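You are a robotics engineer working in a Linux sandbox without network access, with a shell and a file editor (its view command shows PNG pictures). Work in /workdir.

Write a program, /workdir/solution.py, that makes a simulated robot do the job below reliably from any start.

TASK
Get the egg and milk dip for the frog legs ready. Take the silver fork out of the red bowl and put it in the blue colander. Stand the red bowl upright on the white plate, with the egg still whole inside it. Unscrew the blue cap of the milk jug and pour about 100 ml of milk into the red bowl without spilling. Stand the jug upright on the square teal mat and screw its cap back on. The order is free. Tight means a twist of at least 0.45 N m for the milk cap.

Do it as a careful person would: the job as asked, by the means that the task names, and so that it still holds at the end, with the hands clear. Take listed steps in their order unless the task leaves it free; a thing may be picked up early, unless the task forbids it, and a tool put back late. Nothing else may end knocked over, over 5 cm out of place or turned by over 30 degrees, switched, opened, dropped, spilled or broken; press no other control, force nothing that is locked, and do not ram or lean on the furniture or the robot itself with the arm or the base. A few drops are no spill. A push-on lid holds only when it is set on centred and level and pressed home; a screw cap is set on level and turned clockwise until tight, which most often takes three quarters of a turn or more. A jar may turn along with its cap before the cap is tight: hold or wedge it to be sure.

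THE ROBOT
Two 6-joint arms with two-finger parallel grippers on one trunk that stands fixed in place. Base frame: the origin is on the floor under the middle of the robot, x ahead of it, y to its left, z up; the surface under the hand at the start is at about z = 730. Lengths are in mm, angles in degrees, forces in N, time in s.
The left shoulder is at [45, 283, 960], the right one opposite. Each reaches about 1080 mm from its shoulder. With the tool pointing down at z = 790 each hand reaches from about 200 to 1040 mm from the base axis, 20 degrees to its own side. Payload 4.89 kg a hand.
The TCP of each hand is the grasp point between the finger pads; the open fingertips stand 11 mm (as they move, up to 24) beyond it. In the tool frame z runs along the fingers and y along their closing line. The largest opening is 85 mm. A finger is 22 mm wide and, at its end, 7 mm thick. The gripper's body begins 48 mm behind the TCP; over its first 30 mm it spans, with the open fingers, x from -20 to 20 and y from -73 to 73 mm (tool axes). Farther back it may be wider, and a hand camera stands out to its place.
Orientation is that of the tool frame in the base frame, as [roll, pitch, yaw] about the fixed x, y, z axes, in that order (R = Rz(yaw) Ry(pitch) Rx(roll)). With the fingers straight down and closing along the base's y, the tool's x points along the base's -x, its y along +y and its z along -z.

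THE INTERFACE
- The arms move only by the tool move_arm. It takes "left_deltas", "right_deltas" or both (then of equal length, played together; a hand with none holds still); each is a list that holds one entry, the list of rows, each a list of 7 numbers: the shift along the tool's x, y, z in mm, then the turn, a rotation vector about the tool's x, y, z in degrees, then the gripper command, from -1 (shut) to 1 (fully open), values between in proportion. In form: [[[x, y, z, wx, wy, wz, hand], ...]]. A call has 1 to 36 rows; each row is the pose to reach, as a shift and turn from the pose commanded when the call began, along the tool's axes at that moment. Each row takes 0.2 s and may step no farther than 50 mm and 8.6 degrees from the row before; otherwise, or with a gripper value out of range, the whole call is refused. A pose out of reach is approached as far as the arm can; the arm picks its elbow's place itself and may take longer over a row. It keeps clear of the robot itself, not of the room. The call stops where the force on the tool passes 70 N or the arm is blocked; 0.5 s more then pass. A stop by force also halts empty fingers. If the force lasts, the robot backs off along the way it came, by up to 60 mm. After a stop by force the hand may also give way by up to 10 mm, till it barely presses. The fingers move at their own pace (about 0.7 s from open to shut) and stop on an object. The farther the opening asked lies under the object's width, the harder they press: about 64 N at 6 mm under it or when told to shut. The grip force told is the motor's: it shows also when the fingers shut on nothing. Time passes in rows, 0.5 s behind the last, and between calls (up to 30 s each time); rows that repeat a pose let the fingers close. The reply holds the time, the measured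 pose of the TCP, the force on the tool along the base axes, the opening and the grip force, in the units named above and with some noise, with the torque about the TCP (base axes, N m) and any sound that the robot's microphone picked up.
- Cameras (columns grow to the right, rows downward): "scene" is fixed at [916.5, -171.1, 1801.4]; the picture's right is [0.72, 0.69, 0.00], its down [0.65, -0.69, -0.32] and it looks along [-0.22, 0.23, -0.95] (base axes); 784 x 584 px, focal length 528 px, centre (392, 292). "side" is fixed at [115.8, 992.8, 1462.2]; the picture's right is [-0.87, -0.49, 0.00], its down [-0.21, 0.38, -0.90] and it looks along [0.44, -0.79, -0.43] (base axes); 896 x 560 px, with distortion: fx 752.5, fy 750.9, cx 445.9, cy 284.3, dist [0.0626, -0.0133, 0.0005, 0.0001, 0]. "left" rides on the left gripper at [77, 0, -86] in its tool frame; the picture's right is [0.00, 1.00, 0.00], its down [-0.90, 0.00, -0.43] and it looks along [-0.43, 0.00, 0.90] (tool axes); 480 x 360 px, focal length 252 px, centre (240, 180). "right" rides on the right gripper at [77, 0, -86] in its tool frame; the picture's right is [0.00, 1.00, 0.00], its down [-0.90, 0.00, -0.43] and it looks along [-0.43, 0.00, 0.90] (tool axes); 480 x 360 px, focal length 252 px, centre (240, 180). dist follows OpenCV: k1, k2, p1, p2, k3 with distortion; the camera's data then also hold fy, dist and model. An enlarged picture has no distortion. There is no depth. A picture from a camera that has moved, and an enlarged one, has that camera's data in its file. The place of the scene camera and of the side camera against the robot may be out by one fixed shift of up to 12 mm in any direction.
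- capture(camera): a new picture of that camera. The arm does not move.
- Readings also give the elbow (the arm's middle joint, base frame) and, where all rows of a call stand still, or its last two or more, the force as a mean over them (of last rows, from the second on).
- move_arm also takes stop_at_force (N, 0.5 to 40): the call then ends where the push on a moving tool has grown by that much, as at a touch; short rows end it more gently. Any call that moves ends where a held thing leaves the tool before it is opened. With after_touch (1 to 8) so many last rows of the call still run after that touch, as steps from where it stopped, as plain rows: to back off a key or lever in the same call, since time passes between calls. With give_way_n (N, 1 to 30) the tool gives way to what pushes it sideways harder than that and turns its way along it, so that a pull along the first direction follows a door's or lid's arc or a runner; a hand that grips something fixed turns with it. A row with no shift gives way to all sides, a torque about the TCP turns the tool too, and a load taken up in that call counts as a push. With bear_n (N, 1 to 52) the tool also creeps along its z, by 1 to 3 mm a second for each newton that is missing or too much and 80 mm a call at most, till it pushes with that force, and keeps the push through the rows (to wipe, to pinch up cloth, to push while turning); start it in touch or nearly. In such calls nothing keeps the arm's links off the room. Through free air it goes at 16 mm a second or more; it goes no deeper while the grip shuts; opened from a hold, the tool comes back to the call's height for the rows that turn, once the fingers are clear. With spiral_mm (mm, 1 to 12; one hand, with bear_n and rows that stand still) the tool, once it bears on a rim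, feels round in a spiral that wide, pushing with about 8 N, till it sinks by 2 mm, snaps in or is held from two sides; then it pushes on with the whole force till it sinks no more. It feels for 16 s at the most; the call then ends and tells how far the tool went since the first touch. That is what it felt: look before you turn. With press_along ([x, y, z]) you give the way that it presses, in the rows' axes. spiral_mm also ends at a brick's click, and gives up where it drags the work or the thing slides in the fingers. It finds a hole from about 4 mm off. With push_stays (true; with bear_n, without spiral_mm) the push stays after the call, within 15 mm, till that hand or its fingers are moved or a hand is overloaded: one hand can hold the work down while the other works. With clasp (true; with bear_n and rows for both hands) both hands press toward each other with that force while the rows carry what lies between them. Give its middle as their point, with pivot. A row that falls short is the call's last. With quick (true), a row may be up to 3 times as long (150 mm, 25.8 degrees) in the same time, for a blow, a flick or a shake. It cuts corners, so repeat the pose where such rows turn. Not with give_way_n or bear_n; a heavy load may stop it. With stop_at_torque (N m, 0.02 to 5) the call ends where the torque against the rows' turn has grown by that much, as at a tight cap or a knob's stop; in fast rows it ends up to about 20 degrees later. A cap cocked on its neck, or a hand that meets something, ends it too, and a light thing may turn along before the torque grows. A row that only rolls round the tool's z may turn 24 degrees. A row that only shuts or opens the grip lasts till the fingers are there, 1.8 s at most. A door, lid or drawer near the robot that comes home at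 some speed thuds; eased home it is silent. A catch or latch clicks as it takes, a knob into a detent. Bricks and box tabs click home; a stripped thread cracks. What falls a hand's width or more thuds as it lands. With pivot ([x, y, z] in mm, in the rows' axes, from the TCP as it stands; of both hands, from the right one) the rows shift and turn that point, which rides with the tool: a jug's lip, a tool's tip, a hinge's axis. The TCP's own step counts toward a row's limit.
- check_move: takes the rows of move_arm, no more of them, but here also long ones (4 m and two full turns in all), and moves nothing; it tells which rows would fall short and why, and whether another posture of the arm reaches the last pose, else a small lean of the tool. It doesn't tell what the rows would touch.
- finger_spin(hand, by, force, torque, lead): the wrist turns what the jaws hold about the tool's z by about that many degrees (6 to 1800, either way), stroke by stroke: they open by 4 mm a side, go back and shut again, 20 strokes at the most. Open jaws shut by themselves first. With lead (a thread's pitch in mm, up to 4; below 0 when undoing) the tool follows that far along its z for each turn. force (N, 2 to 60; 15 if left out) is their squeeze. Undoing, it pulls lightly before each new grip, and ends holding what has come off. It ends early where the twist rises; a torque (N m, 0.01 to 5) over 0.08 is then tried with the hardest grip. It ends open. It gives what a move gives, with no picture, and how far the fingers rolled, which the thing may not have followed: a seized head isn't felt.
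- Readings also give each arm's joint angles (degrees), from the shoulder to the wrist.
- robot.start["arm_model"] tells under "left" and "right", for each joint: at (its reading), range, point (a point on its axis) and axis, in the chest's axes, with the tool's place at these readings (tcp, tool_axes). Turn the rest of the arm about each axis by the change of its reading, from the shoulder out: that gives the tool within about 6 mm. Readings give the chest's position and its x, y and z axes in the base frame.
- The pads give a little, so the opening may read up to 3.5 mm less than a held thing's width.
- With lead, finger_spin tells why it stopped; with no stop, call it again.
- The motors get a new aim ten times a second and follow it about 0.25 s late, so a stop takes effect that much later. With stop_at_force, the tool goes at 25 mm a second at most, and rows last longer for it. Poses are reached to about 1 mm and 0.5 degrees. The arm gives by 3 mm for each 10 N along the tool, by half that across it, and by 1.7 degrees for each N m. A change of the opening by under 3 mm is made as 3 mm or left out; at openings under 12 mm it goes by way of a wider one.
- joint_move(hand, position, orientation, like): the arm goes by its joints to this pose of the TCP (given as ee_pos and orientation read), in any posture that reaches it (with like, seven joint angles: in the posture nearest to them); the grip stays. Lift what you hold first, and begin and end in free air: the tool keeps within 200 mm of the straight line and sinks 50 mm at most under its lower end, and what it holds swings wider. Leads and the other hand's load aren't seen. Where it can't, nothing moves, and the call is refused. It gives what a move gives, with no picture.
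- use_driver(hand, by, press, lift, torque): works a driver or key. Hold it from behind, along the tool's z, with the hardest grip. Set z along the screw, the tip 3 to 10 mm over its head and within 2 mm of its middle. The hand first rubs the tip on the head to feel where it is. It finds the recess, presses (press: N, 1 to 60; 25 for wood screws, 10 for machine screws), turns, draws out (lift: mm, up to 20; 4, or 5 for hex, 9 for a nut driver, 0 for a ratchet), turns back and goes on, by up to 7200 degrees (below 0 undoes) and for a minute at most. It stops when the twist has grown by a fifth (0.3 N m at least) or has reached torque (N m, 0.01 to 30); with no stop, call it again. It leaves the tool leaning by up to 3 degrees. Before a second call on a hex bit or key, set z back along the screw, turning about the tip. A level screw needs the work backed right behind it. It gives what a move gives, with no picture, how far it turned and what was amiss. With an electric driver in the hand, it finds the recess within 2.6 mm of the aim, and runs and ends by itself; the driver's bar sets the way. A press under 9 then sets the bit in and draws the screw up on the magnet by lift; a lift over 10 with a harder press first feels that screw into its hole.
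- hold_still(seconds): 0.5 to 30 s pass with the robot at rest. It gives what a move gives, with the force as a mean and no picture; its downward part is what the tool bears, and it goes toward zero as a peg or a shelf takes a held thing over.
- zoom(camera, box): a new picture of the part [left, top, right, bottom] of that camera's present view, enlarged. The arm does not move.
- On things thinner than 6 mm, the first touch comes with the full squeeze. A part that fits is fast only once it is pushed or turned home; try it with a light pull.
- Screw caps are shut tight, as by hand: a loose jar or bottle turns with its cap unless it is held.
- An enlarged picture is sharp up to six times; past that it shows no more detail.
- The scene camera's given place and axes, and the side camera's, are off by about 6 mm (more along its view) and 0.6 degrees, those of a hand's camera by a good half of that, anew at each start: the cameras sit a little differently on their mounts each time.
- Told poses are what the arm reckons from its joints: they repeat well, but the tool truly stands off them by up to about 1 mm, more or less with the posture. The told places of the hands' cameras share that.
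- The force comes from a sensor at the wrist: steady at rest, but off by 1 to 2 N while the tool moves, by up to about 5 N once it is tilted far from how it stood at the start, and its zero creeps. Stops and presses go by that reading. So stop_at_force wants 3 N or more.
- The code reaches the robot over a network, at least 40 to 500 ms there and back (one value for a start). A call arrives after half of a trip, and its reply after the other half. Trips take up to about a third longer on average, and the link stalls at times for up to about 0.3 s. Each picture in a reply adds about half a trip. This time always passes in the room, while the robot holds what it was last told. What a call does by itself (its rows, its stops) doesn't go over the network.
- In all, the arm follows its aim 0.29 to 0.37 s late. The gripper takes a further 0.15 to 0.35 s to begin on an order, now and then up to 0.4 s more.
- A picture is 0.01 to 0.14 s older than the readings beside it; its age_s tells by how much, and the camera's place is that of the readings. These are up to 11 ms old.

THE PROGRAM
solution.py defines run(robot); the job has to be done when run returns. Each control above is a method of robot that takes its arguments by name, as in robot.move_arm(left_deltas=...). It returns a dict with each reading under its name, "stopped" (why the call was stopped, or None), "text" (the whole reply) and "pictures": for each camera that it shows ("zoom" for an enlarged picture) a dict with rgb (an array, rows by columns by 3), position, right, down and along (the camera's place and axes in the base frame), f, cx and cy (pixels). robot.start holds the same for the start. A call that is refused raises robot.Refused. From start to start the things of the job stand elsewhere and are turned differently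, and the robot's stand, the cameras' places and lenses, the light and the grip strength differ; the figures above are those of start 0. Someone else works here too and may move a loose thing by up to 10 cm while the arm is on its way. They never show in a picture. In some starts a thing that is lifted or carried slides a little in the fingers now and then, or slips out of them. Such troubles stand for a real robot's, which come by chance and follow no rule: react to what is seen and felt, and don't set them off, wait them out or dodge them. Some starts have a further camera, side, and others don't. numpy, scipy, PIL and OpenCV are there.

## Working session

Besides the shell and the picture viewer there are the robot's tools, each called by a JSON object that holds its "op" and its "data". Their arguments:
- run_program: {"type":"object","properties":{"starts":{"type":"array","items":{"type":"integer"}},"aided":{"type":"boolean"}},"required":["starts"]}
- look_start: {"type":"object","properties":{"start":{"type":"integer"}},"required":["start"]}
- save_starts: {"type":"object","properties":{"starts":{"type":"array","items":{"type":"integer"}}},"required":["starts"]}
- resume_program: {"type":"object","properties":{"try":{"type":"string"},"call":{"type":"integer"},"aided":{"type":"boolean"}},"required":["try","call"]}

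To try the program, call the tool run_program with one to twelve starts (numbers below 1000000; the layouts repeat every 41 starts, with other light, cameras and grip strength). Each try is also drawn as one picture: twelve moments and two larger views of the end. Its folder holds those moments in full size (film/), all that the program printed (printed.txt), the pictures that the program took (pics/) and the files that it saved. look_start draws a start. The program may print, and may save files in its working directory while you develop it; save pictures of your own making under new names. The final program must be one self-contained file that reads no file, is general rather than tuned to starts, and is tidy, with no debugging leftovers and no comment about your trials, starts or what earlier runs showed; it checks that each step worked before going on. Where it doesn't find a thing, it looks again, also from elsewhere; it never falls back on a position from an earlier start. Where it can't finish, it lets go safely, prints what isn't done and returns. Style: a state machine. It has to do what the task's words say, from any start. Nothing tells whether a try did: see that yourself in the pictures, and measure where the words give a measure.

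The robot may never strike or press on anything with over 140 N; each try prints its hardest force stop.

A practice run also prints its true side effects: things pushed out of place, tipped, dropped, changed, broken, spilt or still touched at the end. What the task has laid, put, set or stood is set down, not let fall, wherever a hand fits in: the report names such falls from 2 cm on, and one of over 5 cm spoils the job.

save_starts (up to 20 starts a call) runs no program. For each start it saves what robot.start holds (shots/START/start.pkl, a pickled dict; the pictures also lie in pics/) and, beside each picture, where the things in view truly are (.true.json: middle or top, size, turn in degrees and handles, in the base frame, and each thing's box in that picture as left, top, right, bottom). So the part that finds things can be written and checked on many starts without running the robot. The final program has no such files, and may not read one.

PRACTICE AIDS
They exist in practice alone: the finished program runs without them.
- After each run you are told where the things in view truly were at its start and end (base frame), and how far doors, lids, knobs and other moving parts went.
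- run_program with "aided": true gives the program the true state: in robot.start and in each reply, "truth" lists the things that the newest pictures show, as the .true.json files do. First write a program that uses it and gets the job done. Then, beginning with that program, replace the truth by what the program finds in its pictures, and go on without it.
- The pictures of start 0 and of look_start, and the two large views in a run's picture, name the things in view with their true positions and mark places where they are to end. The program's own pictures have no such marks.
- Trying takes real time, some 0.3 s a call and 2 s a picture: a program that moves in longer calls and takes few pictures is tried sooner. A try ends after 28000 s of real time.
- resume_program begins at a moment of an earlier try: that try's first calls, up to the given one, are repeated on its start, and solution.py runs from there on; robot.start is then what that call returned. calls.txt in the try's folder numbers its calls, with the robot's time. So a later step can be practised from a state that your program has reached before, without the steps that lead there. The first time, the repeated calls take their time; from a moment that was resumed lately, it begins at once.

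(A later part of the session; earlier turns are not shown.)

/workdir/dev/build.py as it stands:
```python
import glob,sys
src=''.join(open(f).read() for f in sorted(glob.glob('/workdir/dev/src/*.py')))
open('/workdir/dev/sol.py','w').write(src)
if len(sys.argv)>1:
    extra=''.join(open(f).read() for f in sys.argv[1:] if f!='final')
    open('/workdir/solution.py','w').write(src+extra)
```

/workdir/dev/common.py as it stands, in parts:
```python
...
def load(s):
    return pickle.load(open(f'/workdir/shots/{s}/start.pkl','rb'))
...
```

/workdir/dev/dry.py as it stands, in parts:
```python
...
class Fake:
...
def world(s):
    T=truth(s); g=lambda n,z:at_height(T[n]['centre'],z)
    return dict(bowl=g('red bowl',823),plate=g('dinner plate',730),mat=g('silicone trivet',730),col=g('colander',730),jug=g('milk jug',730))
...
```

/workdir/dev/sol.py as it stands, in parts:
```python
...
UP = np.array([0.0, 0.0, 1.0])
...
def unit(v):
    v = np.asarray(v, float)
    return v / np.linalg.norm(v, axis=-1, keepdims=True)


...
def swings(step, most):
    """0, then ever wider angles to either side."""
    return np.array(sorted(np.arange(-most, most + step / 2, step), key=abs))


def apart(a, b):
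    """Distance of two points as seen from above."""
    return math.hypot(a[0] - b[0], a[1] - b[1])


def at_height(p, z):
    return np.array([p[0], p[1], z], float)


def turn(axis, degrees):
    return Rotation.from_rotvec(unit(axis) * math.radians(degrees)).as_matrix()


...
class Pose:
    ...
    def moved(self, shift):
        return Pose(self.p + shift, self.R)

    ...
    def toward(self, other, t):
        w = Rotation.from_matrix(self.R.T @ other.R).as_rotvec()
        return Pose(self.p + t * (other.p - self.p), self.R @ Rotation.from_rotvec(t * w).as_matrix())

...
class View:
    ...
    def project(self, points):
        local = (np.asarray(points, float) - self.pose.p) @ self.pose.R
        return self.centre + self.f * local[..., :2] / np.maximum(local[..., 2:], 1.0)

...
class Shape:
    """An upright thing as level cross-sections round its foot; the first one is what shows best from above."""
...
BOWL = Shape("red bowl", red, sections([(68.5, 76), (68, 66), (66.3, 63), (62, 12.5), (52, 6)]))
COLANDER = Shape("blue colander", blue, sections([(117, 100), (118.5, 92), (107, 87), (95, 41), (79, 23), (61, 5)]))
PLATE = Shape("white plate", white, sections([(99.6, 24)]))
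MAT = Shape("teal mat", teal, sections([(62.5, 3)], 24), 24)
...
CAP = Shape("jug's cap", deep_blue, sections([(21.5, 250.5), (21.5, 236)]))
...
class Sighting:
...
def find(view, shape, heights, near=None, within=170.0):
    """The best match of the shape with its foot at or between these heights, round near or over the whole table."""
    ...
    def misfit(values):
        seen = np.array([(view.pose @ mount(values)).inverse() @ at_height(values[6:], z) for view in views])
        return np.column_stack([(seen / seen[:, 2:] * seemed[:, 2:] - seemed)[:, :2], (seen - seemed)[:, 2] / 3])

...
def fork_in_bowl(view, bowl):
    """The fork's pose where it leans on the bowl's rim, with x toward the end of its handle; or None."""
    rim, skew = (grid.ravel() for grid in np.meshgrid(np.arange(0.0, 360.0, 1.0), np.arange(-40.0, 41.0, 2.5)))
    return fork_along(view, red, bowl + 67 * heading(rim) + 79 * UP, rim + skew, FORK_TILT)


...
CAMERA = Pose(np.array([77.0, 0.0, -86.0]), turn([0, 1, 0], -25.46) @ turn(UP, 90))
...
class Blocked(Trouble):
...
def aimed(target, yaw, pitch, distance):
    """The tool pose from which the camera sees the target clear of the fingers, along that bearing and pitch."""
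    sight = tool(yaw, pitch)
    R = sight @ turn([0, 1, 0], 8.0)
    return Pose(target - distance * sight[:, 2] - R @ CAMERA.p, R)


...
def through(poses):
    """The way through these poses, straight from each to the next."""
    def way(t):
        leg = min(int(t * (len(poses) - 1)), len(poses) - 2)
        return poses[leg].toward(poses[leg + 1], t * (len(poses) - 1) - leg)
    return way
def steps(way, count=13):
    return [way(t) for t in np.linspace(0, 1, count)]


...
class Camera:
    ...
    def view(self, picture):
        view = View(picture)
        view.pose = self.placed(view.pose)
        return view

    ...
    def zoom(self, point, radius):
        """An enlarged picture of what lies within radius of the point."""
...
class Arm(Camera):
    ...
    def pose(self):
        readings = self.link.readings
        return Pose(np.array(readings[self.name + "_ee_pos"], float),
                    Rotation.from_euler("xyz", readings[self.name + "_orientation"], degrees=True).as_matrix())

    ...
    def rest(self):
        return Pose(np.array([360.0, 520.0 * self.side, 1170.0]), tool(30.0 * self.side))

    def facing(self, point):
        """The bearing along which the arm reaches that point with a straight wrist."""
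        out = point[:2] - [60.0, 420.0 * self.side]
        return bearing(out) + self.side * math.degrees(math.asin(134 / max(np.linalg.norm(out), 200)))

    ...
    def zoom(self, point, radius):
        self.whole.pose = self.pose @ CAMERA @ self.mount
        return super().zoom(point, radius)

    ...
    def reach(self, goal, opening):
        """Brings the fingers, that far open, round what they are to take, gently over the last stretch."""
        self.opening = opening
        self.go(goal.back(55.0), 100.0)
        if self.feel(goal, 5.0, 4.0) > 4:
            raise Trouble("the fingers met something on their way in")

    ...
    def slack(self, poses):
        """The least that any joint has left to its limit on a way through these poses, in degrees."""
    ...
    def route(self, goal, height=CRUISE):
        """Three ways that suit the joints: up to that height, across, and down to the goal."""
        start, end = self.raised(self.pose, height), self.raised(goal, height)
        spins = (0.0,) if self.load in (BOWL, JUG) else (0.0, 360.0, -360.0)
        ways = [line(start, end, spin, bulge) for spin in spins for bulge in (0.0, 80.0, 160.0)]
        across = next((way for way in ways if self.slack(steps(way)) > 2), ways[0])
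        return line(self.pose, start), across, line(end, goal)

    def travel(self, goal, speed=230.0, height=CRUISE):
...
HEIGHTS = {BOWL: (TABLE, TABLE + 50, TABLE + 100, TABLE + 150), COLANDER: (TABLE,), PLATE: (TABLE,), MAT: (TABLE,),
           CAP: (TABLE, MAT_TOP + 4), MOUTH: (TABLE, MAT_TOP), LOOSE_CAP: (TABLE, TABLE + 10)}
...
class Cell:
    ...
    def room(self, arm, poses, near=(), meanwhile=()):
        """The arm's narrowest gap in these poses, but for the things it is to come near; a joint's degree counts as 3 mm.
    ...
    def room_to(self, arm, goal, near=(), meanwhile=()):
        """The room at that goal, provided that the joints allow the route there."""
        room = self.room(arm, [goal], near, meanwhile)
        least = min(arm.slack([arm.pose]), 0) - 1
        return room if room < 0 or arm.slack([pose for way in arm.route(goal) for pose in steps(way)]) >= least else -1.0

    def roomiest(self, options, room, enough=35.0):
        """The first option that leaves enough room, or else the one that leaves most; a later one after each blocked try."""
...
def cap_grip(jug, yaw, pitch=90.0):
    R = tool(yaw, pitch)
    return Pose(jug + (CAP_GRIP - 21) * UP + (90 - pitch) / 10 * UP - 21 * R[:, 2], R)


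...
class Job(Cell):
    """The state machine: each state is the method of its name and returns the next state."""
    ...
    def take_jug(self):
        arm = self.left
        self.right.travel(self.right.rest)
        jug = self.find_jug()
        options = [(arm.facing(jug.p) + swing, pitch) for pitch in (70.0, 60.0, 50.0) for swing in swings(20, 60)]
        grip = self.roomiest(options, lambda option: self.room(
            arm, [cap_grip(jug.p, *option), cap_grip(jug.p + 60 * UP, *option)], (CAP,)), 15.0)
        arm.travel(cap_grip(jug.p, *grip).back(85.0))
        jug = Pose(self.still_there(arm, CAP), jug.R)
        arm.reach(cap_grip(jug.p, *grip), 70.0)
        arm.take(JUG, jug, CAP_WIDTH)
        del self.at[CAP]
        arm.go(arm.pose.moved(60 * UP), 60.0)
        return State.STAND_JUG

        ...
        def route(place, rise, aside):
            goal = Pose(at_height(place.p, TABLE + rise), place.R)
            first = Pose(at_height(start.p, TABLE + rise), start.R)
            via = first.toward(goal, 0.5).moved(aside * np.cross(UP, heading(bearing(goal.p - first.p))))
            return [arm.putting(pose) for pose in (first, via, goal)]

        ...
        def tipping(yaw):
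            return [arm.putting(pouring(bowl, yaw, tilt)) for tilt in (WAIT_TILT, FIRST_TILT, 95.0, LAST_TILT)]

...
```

```bash
cd /workdir/dev; sed -i 's/for pitch in (70.0, 60.0, 50.0) for swing in swings(20, 60)/for pitch in (70.0, 60.0, 50.0, 40.0) for swing in swings(20, 60)/' src/70_job.py; python3 build.py; python3 dry.py s10 mv 32; python3 dry.py s11 mv 28
cat > t43.py <<'EOF'
import sol, dry as D
from dry import *
import collections
for s in range(41):
    W=world(s); f=Fake(load(s)); j=Job(f); f.job=j; arm=j.left
    j.at={BOWL:at_height(W['plate'],736),PLATE:W['plate'],MAT:W['mat'],COLANDER:W['col'],CAP:W['jug']}
    for a in (j.left,j.right):
        f.r[a.name+'_ee_pos']=a.rest.p.tolist(); f.r[a.name+'_orientation']=Rotation.from_matrix(a.rest.R).as_euler('xyz',degrees=True).tolist()
    j.link.readings.update(f.r)
    jug=W['jug']
    options = [(arm.facing(jug) + swing, pitch) for pitch in (70.0, 60.0, 50.0,40.0) for swing in swings(20, 60)]
    g=j.roomiest(options, lambda option: j.room(arm, [cap_grip(jug, *option), cap_grip(jug + 60 * UP, *option)], (CAP,)), 15.0)
    print(s,jug.round()[:2],round(g[0]-arm.facing(jug)),g[1],end=' | ')
EOF
python3 t43.py
```

```text
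seed 10 start 32 jug [1019.  130.  730.] 114 252 {} ['TAKE_JUG: no pose leaves the arm room', 'TAKE_JUG: no pose leaves the arm room', 'TAKE_JUG: no pose leaves the arm room', 'TAKE_JUG: no pose leaves the arm room', 'TAKE_JUG: no pose leaves the arm room', 'Not done: the jug on the mat, the milk in the bowl, the cap tight again']
seed 11 start 28 jug [1047.  217.  730.] 114 254 {} ['TAKE_JUG: no pose leaves the arm room', 'TAKE_JUG: no pose leaves the arm room', 'TAKE_JUG: no pose leaves the arm room', 'TAKE_JUG: no pose leaves the arm room', 'TAKE_JUG: no pose leaves the arm room', 'Not done: the jug on the mat, the milk in the bowl, the cap tight again']
0 [856. 282.] 0 70.0 | 1 [906. 182.] 0 70.0 | 2 [856. 282.] 0 70.0 | 3 [956. 132.] 0 70.0 | 4 [906. 182.] 0 70.0 | 5 [856. 232.] 0 70.0 | 6 [856. 232.] 0 70.0 | 7 [856. 232.] 0 70.0 | 8 [906. 132.] 0 70.0 | 9 [906. 232.] 0 70.0 | 10 [856. 332.] 0 70.0 | 11 [856. 232.] 0 70.0 | 12 [906. 232.] 0 70.0 | 13 [906. 232.] 0 70.0 | 14 [906. 132.] 0 70.0 | 15 [956. 232.] 0 70.0 | 16 [856. 232.] 0 70.0 | 17 [856. 232.] 0 70.0 | 18 [856. 282.] 0 70.0 | 19 [856. 232.] 0 70.0 | 20 [856. 282.] 0 70.0 | 21 [856. 182.] 0 70.0 | 22 [956. 282.] 0 70.0 | 23 [856. 132.] 0 70.0 | 24 [856. 232.] 0 70.0 | 25 [856. 282.] 0 70.0 | 26 [856. 132.] 0 70.0 | 27 [856. 232.] 0 70.0 | 28 [956. 232.] 0 70.0 | 29 [906. 182.] 0 70.0 | 30 [856. 232.] 0 70.0 | 31 [856. 232.] 0 70.0 | 32 [956. 132.] 0 70.0 | 33 [856. 232.] 0 70.0 | 34 [856. 232.] 0 70.0 | 35 [906. 282.] 0 70.0 | 36 [956. 132.] 0 70.0 | 37 [956. 332.] 0 70.0 | 38 [906. 282.] 0 70.0 | 39 [856. 232.] 0 70.0 | 40 [856. 182.] 0 70.0 | 
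```

```bash
cd /workdir/dev; python3 t41.py 10 32 30 | cut -c1-170; python3 t41.py 11 28 8 | cut -c1-170
```

```text
{'bowl': array([ 957., -370.,  823.]), 'plate': array([ 517., -192.,  730.]), 'mat': array([423.,  81., 730.]), 'col': array([920., -59., 730.]), 'jug': array([1019.,  13
('right', [921.0, -83.0, 1085.0], ('slack', -999, [None, None]))
('right', [855.0, -75.0, 1077.0], ('base', 70))
('left', [1062.0, 123.0, 1104.0], ('slack', -999, [None, None]))
('left', [1055.0, 106.0, 1104.0], ('slack', -999, [None, None]))
('left', [1061.0, 142.0, 1104.0], ('slack', -999, [None, None]))
('left', [1041.0, 93.0, 1104.0], ('slack', -999, [None, None]))
('left', [1052.0, 159.0, 1104.0], ('slack', -999, [None, None]))
('left', [1023.0, 87.0, 1104.0], ('slack', -999, [None, None]))
('left', [1037.0, 170.0, 1104.0], ('slack', -999, [None, None]))
('left', [1040.0, 127.0, 1110.0], ('slack', -999, [None, None]))
('left', [1036.0, 118.0, 1110.0], ('slack', -999, [None, None]))
('left', [1039.0, 136.0, 1110.0], ('slack', -999, [None, None]))
('left', [1030.0, 112.0, 1110.0], ('slack', -999, [None, None]))
('left', [1035.0, 144.0, 1110.0], ('slack', -999, [None, None]))
('left', [1021.0, 109.0, 1110.0], ('slack', -999, [None, None]))
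('left', [1027.0, 150.0, 1110.0], ('slack', -999, [None, None]))
('left', [1017.0, 131.0, 1112.0], ('slack', -999, [None, None]))
('left', [1018.0, 131.0, 1112.0], ('slack', -999, [None, None]))
('left', [1017.0, 130.0, 1112.0], ('slack', -999, [None, None]))
('left', [1018.0, 132.0, 1112.0], ('slack', -999, [None, None]))
('left', [1018.0, 129.0, 1112.0], ('slack', -999, [None, None]))
('left', [1019.0, 132.0, 1112.0], ('slack', -999, [None, None]))
('left', [1018.0, 129.0, 1112.0], ('slack', -999, [None, None]))
('left', [995.0, 134.0, 1109.0], ('slack', -1, [[9.0, 63.0, 11.0, 106.0, 90.0, 0.0, 9.0], [9.0, 63.0, 11.0, 106.0, 90.0, 0.0, 9.0]]))
('left', [999.0, 144.0, 1109.0], ('slack', -999, [None, None]))
('left', [996.0, 124.0, 1109.0], ('slack', -999, [None, None]))
('left', [1006.0, 151.0, 1109.0], ('slack', -999, [None, None]))
('left', [1000.0, 115.0, 1109.0], ('slack', -999, [None, None]))
('left', [1016.0, 154.0, 1109.0], ('slack', -999, [None, None]))
('left', [1009.0, 108.0, 1109.0], ('slack', -999, [None, None]))
{'bowl': array([ 957., -270.,  823.]), 'plate': array([ 473., -103.,  730.]), 'mat': array([649.,  97., 730.]), 'col': array([920.,  41., 730.]), 'jug': array([1047.,  21
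('left', [1046.0, 216.0, 1112.0], ('slack', -999, [None, None]))
('left', [1023.0, 219.0, 1109.0], ('slack', -999, [None, None]))
('left', [1026.0, 229.0, 1109.0], ('slack', -999, [None, None]))
('left', [1024.0, 208.0, 1109.0], ('slack', -999, [None, None]))
('left', [1033.0, 237.0, 1109.0], ('slack', -999, [None, None]))
('left', [1030.0, 200.0, 1109.0], ('slack', -999, [None, None]))
('left', [1042.0, 241.0, 1109.0], ('slack', -999, [None, None]))
('left', [1039.0, 194.0, 1109.0], ('slack', -999, [None, None]))
```

```bash
cd /workdir/dev; sed -i 's/for pitch in (70.0, 60.0, 50.0, 40.0) for swing in swings(20, 60)/for pitch in (70.0, 60.0, 50.0) for swing in swings(20, 60)/' src/70_job.py; python3 build.py; awk 'length>120{print FILENAME":"FNR": "$0}' src/*.py
python3 - <<'EOF'
import ast,re,collections
s=open('/workdir/dev/sol.py').read(); t=ast.parse(s)
words=collections.Counter(re.findall(r'\w+',s))
names=set()
for n in ast.walk(t):
    if isinstance(n,(ast.FunctionDef,ast.ClassDef)): names.add(n.name)
    if isinstance(n,ast.Name) and isinstance(n.ctx,ast.Store): names.add(n.id)
    if isinstance(n,ast.Attribute) and isinstance(n.ctx,ast.Store): names.add(n.attr)
    if isinstance(n,ast.alias): names.add(n.asname or n.name)
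print('once:',[n for n in names if words[n]<2])
for f in ast.walk(t):
    if isinstance(f,ast.FunctionDef):
        st={n.id for n in ast.walk(f) if isinstance(n,ast.Name) and isinstance(n.ctx,ast.Store)}|{a.arg for a in f.args.args}
        ld={n.id for n in ast.walk(f) if isinstance(n,ast.Name) and isinstance(n.ctx,ast.Load)}
        u=st-ld-{'_','self'}
        if u: print(f.name,u)
EOF
```

```text
src/30_shapes.py:37:         normals = unit(view.project(foot + points + 0.1 * sides) - view.project(foot + points) + 1e-9)[:, ::-1] * [1, -1]
src/30_shapes.py:51: BAR = np.array([[np.interp(h, (135, 155, 190, 200, 208, 215), (48, 51, 50, 46, 40, 28)), 0, h] for h in range(140, 216, 3)])
src/30_shapes.py:56: FORK = Shape("silver fork", plain, [np.array([[12.0, 8, 0], [-70, 5, 0], [-155, 11, 0], [-155, -11, 0], [-70, -5, 0], [12, -8, 0]])])
src/30_shapes.py:71:     """Along each normal, within reach: where the colour falls off (or the plain picture changes) most, and by how much."""
src/30_shapes.py:97:             step = np.linalg.solve(slopes.T @ (slopes * weight[:, None]) + 0.02 * np.eye(4), slopes.T @ (offset * weight))
src/30_shapes.py:126:             match = cv2.filter2D(colour * seen, -1, inner / inner.sum() - outer / outer.sum(), borderType=cv2.BORDER_CONSTANT)
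src/30_shapes.py:130:     found = [grounded(view, shape, fit(view, shape, foot, yaw, max(0.2 * shape.radius, 6)), heights) for _, foot, yaw in peaks[:6]]
src/30_shapes.py:135:     """A hand camera's mount, from where one point at height z seemed to be from several sides; the point; the misfit."""
src/40_parts.py:41:     """Of the lines through these points, the one along which the fork's handle stands out and hides that colour; or None."""
src/40_parts.py:63:     out, rim, skew = (grid.ravel() for grid in np.meshgrid((40.0, 55.0), np.arange(0.0, 360.0, 2.0), np.arange(-45.0, 46.0, 3.0)))
src/40_parts.py:84:     out, aside, skew = (grid.ravel() for grid in np.meshgrid((-50.0, 50.0), np.arange(-40.0, 40.0), np.arange(-12.0, 13.0, 2.0)))
src/50_arm.py:20:     """The joint angles and the hand's angle off the arm's plane, and the arm as balls (x, y, z, radius); None out of reach."""
src/50_arm.py:38:     joints = np.array([-side * swing, *np.degrees([lift, bend, lift + bend - lean, math.acos(np.clip(z @ inward, -1, 1)), roll, off])])
src/50_arm.py:40:     parts = [(shoulder + 138 * inward, elbow + 138 * inward, 60, 7), (elbow, wrist, 52, 8), (wrist, wrist + 190 * inward, 48, 5),
src/50_arm.py:42:              (pose.p - 60 * z - 45 * y, pose.p - 60 * z + 45 * y, 26, 3), (pose @ CAMERA.p, pose @ CAMERA.p - 15 * z, 28, 2),
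src/50_arm.py:67:     return lambda t: start.toward(goal, t).moved([4 * bulge * t * (1 - t), 0, 0]) @ Pose(np.zeros(3), turn(UP, spin * t))
src/50_arm.py:171:         rows = [[*move.p.tolist(), *Rotation.from_matrix(move.R).as_rotvec(degrees=True).tolist(), hand] for move in moves]
src/50_arm.py:309:         return next((high.moved(d * inward) for d in range(0, 100, 10) if self.slack([high.moved(d * inward)]) > 0), high)
src/60_cell.py:24:         """The arm's narrowest gap in these poses, but for the things it is to come near; a joint's degree counts as 3 mm.
src/60_cell.py:42:         return room if room < 0 or arm.slack([pose for way in arm.route(goal) for pose in steps(way)]) >= least else -1.0
src/60_cell.py:45:         """The first option that leaves enough room, or else the one that leaves most; a later one after each blocked try."""
src/60_cell.py:59:         options = (aimed(point, yaw + swing, pitch - drop, distance) for drop in (0, 10, 20, 30) for swing in swings(25, 75))
src/60_cell.py:65:         seen = find(camera.zoom(foot + shape.top * UP, 1.15 * shape.radius + within), shape, HEIGHTS[shape], foot, within)
src/70_job.py:407:         watcher.travel(self.roomiest(posts, lambda post: self.room_to(watcher, post, meanwhile=(*tipping(yaw), arm.pose))))
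once: ['return_jug', 'turn_cap', 'take_jug', 'lay_fork', 'fetch_fork', 'take_bowl', 'unscrew', 'recover', '__matmul__', 'survey', 'fetch_cap', 'screw_on', 'plan', 'review', 'give_up', 'hold_jug', 'pour', 'stand_bowl', 'stand_jug', 'take_fork']
```

```bash
cd /workdir/dev; cp sol.py /tmp/sol_before.py; python3 - <<'EOF'
def rep(p,a,b):
    s=open('src/'+p).read(); assert s.count(a)==1,(p,a,s.count(a)); open('src/'+p,'w').write(s.replace(a,b))
S='30_shapes.py'
rep(S,"""        normals = unit(view.project(foot + points + 0.1 * sides) - view.project(foot + points) + 1e-9)[:, ::-1] * [1, -1]
""","""        tangents = unit(view.project(foot + points + 0.1 * sides) - view.project(foot + points) + 1e-9)
        normals = tangents[:, ::-1] * [1, -1]
""")
rep(S,"""(48, 51, 50, 46, 40, 28)), 0, h] for h in range(140, 216, 3)])""","""(48, 51, 50, 46, 40, 28)), 0, h]
                for h in range(140, 216, 3)])""")
rep(S,"""FORK = Shape("silver fork", plain, [np.array([[12.0, 8, 0], [-70, 5, 0], [-155, 11, 0], [-155, -11, 0], [-70, -5, 0], [12, -8, 0]])])""",
"""FORK = Shape("silver fork", plain,
             [np.array([[12.0, 8, 0], [-70, 5, 0], [-155, 11, 0], [-155, -11, 0], [-70, -5, 0], [12, -8, 0]])])""")
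rep(S,"""Along each normal, within reach: where the colour falls off (or the plain picture changes) most, and by how much.""",
"""Along each normal, within reach: where the colour falls (or the plain picture changes) most, and by how much.""")
rep(S,"""            step = np.linalg.solve(slopes.T @ (slopes * weight[:, None]) + 0.02 * np.eye(4), slopes.T @ (offset * weight))""",
"""            step = np.linalg.solve(slopes.T @ (slopes * weight[:, None]) + 0.02 * np.eye(4),
                                   slopes.T @ (offset * weight))""")
rep(S,"""            match = cv2.filter2D(colour * seen, -1, inner / inner.sum() - outer / outer.sum(), borderType=cv2.BORDER_CONSTANT)""",
"""            ring = inner / inner.sum() - outer / outer.sum()
            match = cv2.filter2D(colour * seen, -1, ring, borderType=cv2.BORDER_CONSTANT)""")
rep(S,"""max(0.2 * shape.radius, 6)), heights) for _, foot, yaw in peaks[:6]]""","""max(0.2 * shape.radius, 6)), heights)
             for _, foot, yaw in peaks[:6]]""")
rep(S,"""A hand camera's mount, from where one point at height z seemed to be from several sides; the point; the misfit.""",
"""From where one point at height z seemed to be in several views: the camera's mount, the point and the misfit.""")
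P='40_parts.py'
rep(P,"""Of the lines through these points, the one along which the fork's handle stands out and hides that colour; or None.""",
"""Of the lines through these points, the one where the fork's handle stands out and hides that colour; or None.""")
rep(P,"""    rim, skew = (grid.ravel() for grid in np.meshgrid(np.arange(0.0, 360.0, 1.0), np.arange(-40.0, 41.0, 2.5)))""",
"""    rim, skew = combinations(np.arange(0.0, 360.0, 1.0), np.arange(-40.0, 41.0, 2.5))""")
rep(P,"""    out, rim, skew = (grid.ravel() for grid in np.meshgrid((40.0, 55.0), np.arange(0.0, 360.0, 2.0), np.arange(-45.0, 46.0, 3.0)))""",
'''    """The pose of the fork's handle where it lies in the colander; or None."""
    out, rim, skew = combinations((40.0, 55.0), np.arange(0.0, 360.0, 2.0), np.arange(-45.0, 46.0, 3.0))''')
rep(P,"""    out, aside, skew = (grid.ravel() for grid in np.meshgrid((-50.0, 50.0), np.arange(-40.0, 40.0), np.arange(-12.0, 13.0, 2.0)))""",
"""    out, aside, skew = combinations((-50.0, 50.0), np.arange(-40.0, 40.0), np.arange(-12.0, 13.0, 2.0))""")
rep('10_head.py','''def apart(a, b):''','''def combinations(*ranges):
    """Every combination of these values, as one flat array for each range."""
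    return [grid.ravel() for grid in np.meshgrid(*ranges)]


def apart(a, b):''')
A='50_arm.py'
rep(A,'''    """The joint angles and the hand's angle off the arm's plane, and the arm as balls (x, y, z, radius); None out of reach."""''',
'''    """The arm's angles in that pose and its body as balls (x, y, z, radius); None out of reach.

    The angles are those of the six joints, then that by which the hand stands off the arm's plane.
    """''')
rep(A,"""    joints = np.array([-side * swing, *np.degrees([lift, bend, lift + bend - lean, math.acos(np.clip(z @ inward, -1, 1)), roll, off])])""",
"""    twist = math.acos(np.clip(z @ inward, -1, 1))
    joints = np.array([-side * swing, *np.degrees([lift, bend, lift + bend - lean, twist, roll, off])])""")
rep(A,"""    parts = [(shoulder + 138 * inward, elbow + 138 * inward, 60, 7), (elbow, wrist, 52, 8), (wrist, wrist + 190 * inward, 48, 5),
             (hand - 100 * link, hand + 20 * link, 48, 4), (hand - 20 * z, pose.p - 100 * z, 44, 5),
             (pose.p - 60 * z - 45 * y, pose.p - 60 * z + 45 * y, 26, 3), (pose @ CAMERA.p, pose @ CAMERA.p - 15 * z, 28, 2),
             (pose.p - 20 * z, pose.p, 22, 2)]""",
"""    parts = [(shoulder + 138 * inward, elbow + 138 * inward, 60, 7),
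             (elbow, wrist, 52, 8),
             (wrist, wrist + 190 * inward, 48, 5),
             (hand - 100 * link, hand + 20 * link, 48, 4),
             (hand - 20 * z, pose.p - 100 * z, 44, 5),
             (pose.p - 60 * z - 45 * y, pose.p - 60 * z + 45 * y, 26, 3),
             (pose @ CAMERA.p, pose @ CAMERA.p - 15 * z, 28, 2),
             (pose.p - 20 * z, pose.p, 22, 2)]""")
rep(A,"""    return lambda t: start.toward(goal, t).moved([4 * bulge * t * (1 - t), 0, 0]) @ Pose(np.zeros(3), turn(UP, spin * t))""",
"""    def way(t):
        return start.toward(goal, t).moved([4 * bulge * t * (1 - t), 0, 0]) @ Pose(np.zeros(3), turn(UP, spin * t))
    return way""")
rep(A,""".as_rotvec(degrees=True).tolist(), hand] for move in moves]""",""".as_rotvec(degrees=True).tolist(), hand]
                for move in moves]""")
rep(A,"""        return next((high.moved(d * inward) for d in range(0, 100, 10) if self.slack([high.moved(d * inward)]) > 0), high)""",
"""        nearer = (high.moved(distance * inward) for distance in range(0, 100, 10))
        return next((option for option in nearer if self.slack([option]) > 0), high)""")
C='60_cell.py'
rep(C,"""The arm's narrowest gap in these poses, but for the things it is to come near; a joint's degree counts as 3 mm.

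        The other arm counts where it is, or else in the poses that it will have meanwhile.""",
"""The arm's narrowest gap in these poses, but for the things it is to come near.

        A degree left to a joint counts as 3 mm. The other arm counts where it is, or else in the poses
        that it will have meanwhile.""")
rep(C,"""        least = min(arm.slack([arm.pose]), 0) - 1
        return room if room < 0 or arm.slack([pose for way in arm.route(goal) for pose in steps(way)]) >= least else -1.0""",
"""        if room < 0:
            return room
        least = min(arm.slack([arm.pose]), 0) - 1
        return room if arm.slack([pose for way in arm.route(goal) for pose in steps(way)]) >= least else -1.0""")
rep(C,"""The first option that leaves enough room, or else the one that leaves most; a later one after each blocked try.""",
"""The first option with enough room, or else the one with most; a later one after each blocked try.""")
rep(C,"""        options = (aimed(point, yaw + swing, pitch - drop, distance) for drop in (0, 10, 20, 30) for swing in swings(25, 75))""",
"""        options = (aimed(point, yaw + swing, pitch - drop, distance)
                   for drop in (0, 10, 20, 30) for swing in swings(25, 75))""")
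rep(C,"""        seen = find(camera.zoom(foot + shape.top * UP, 1.15 * shape.radius + within), shape, HEIGHTS[shape], foot, within)""",
"""        view = camera.zoom(foot + shape.top * UP, 1.15 * shape.radius + within)
        seen = find(view, shape, HEIGHTS[shape], foot, within)""")
rep('70_job.py',"""        watcher.travel(self.roomiest(posts, lambda post: self.room_to(watcher, post, meanwhile=(*tipping(yaw), arm.pose))))""",
"""        sweep = (*tipping(yaw), arm.pose)
        watcher.travel(self.roomiest(posts, lambda post: self.room_to(watcher, post, meanwhile=sweep)))""")
EOF
python3 build.py final; awk 'length>120{print FILENAME":"FNR": "$0}' src/*.py; diff /tmp/sol_before.py sol.py | grep -c '^[<>]'; wc /workdir/solution.py; python3 dry.py 0 2 3 7; grep -n -i -E "truth|pickle|open\(|debug|trial|start [0-9]" /workdir/solution.py
```

```text
84
 1547  8088 68131 /workdir/solution.py
seed 0 start 0 None  263 490 {} []
seed 0 start 2 None  260 489 {} []
seed 0 start 3 None  263 492 {} []
seed 0 start 7 None  268 502 {} []
```

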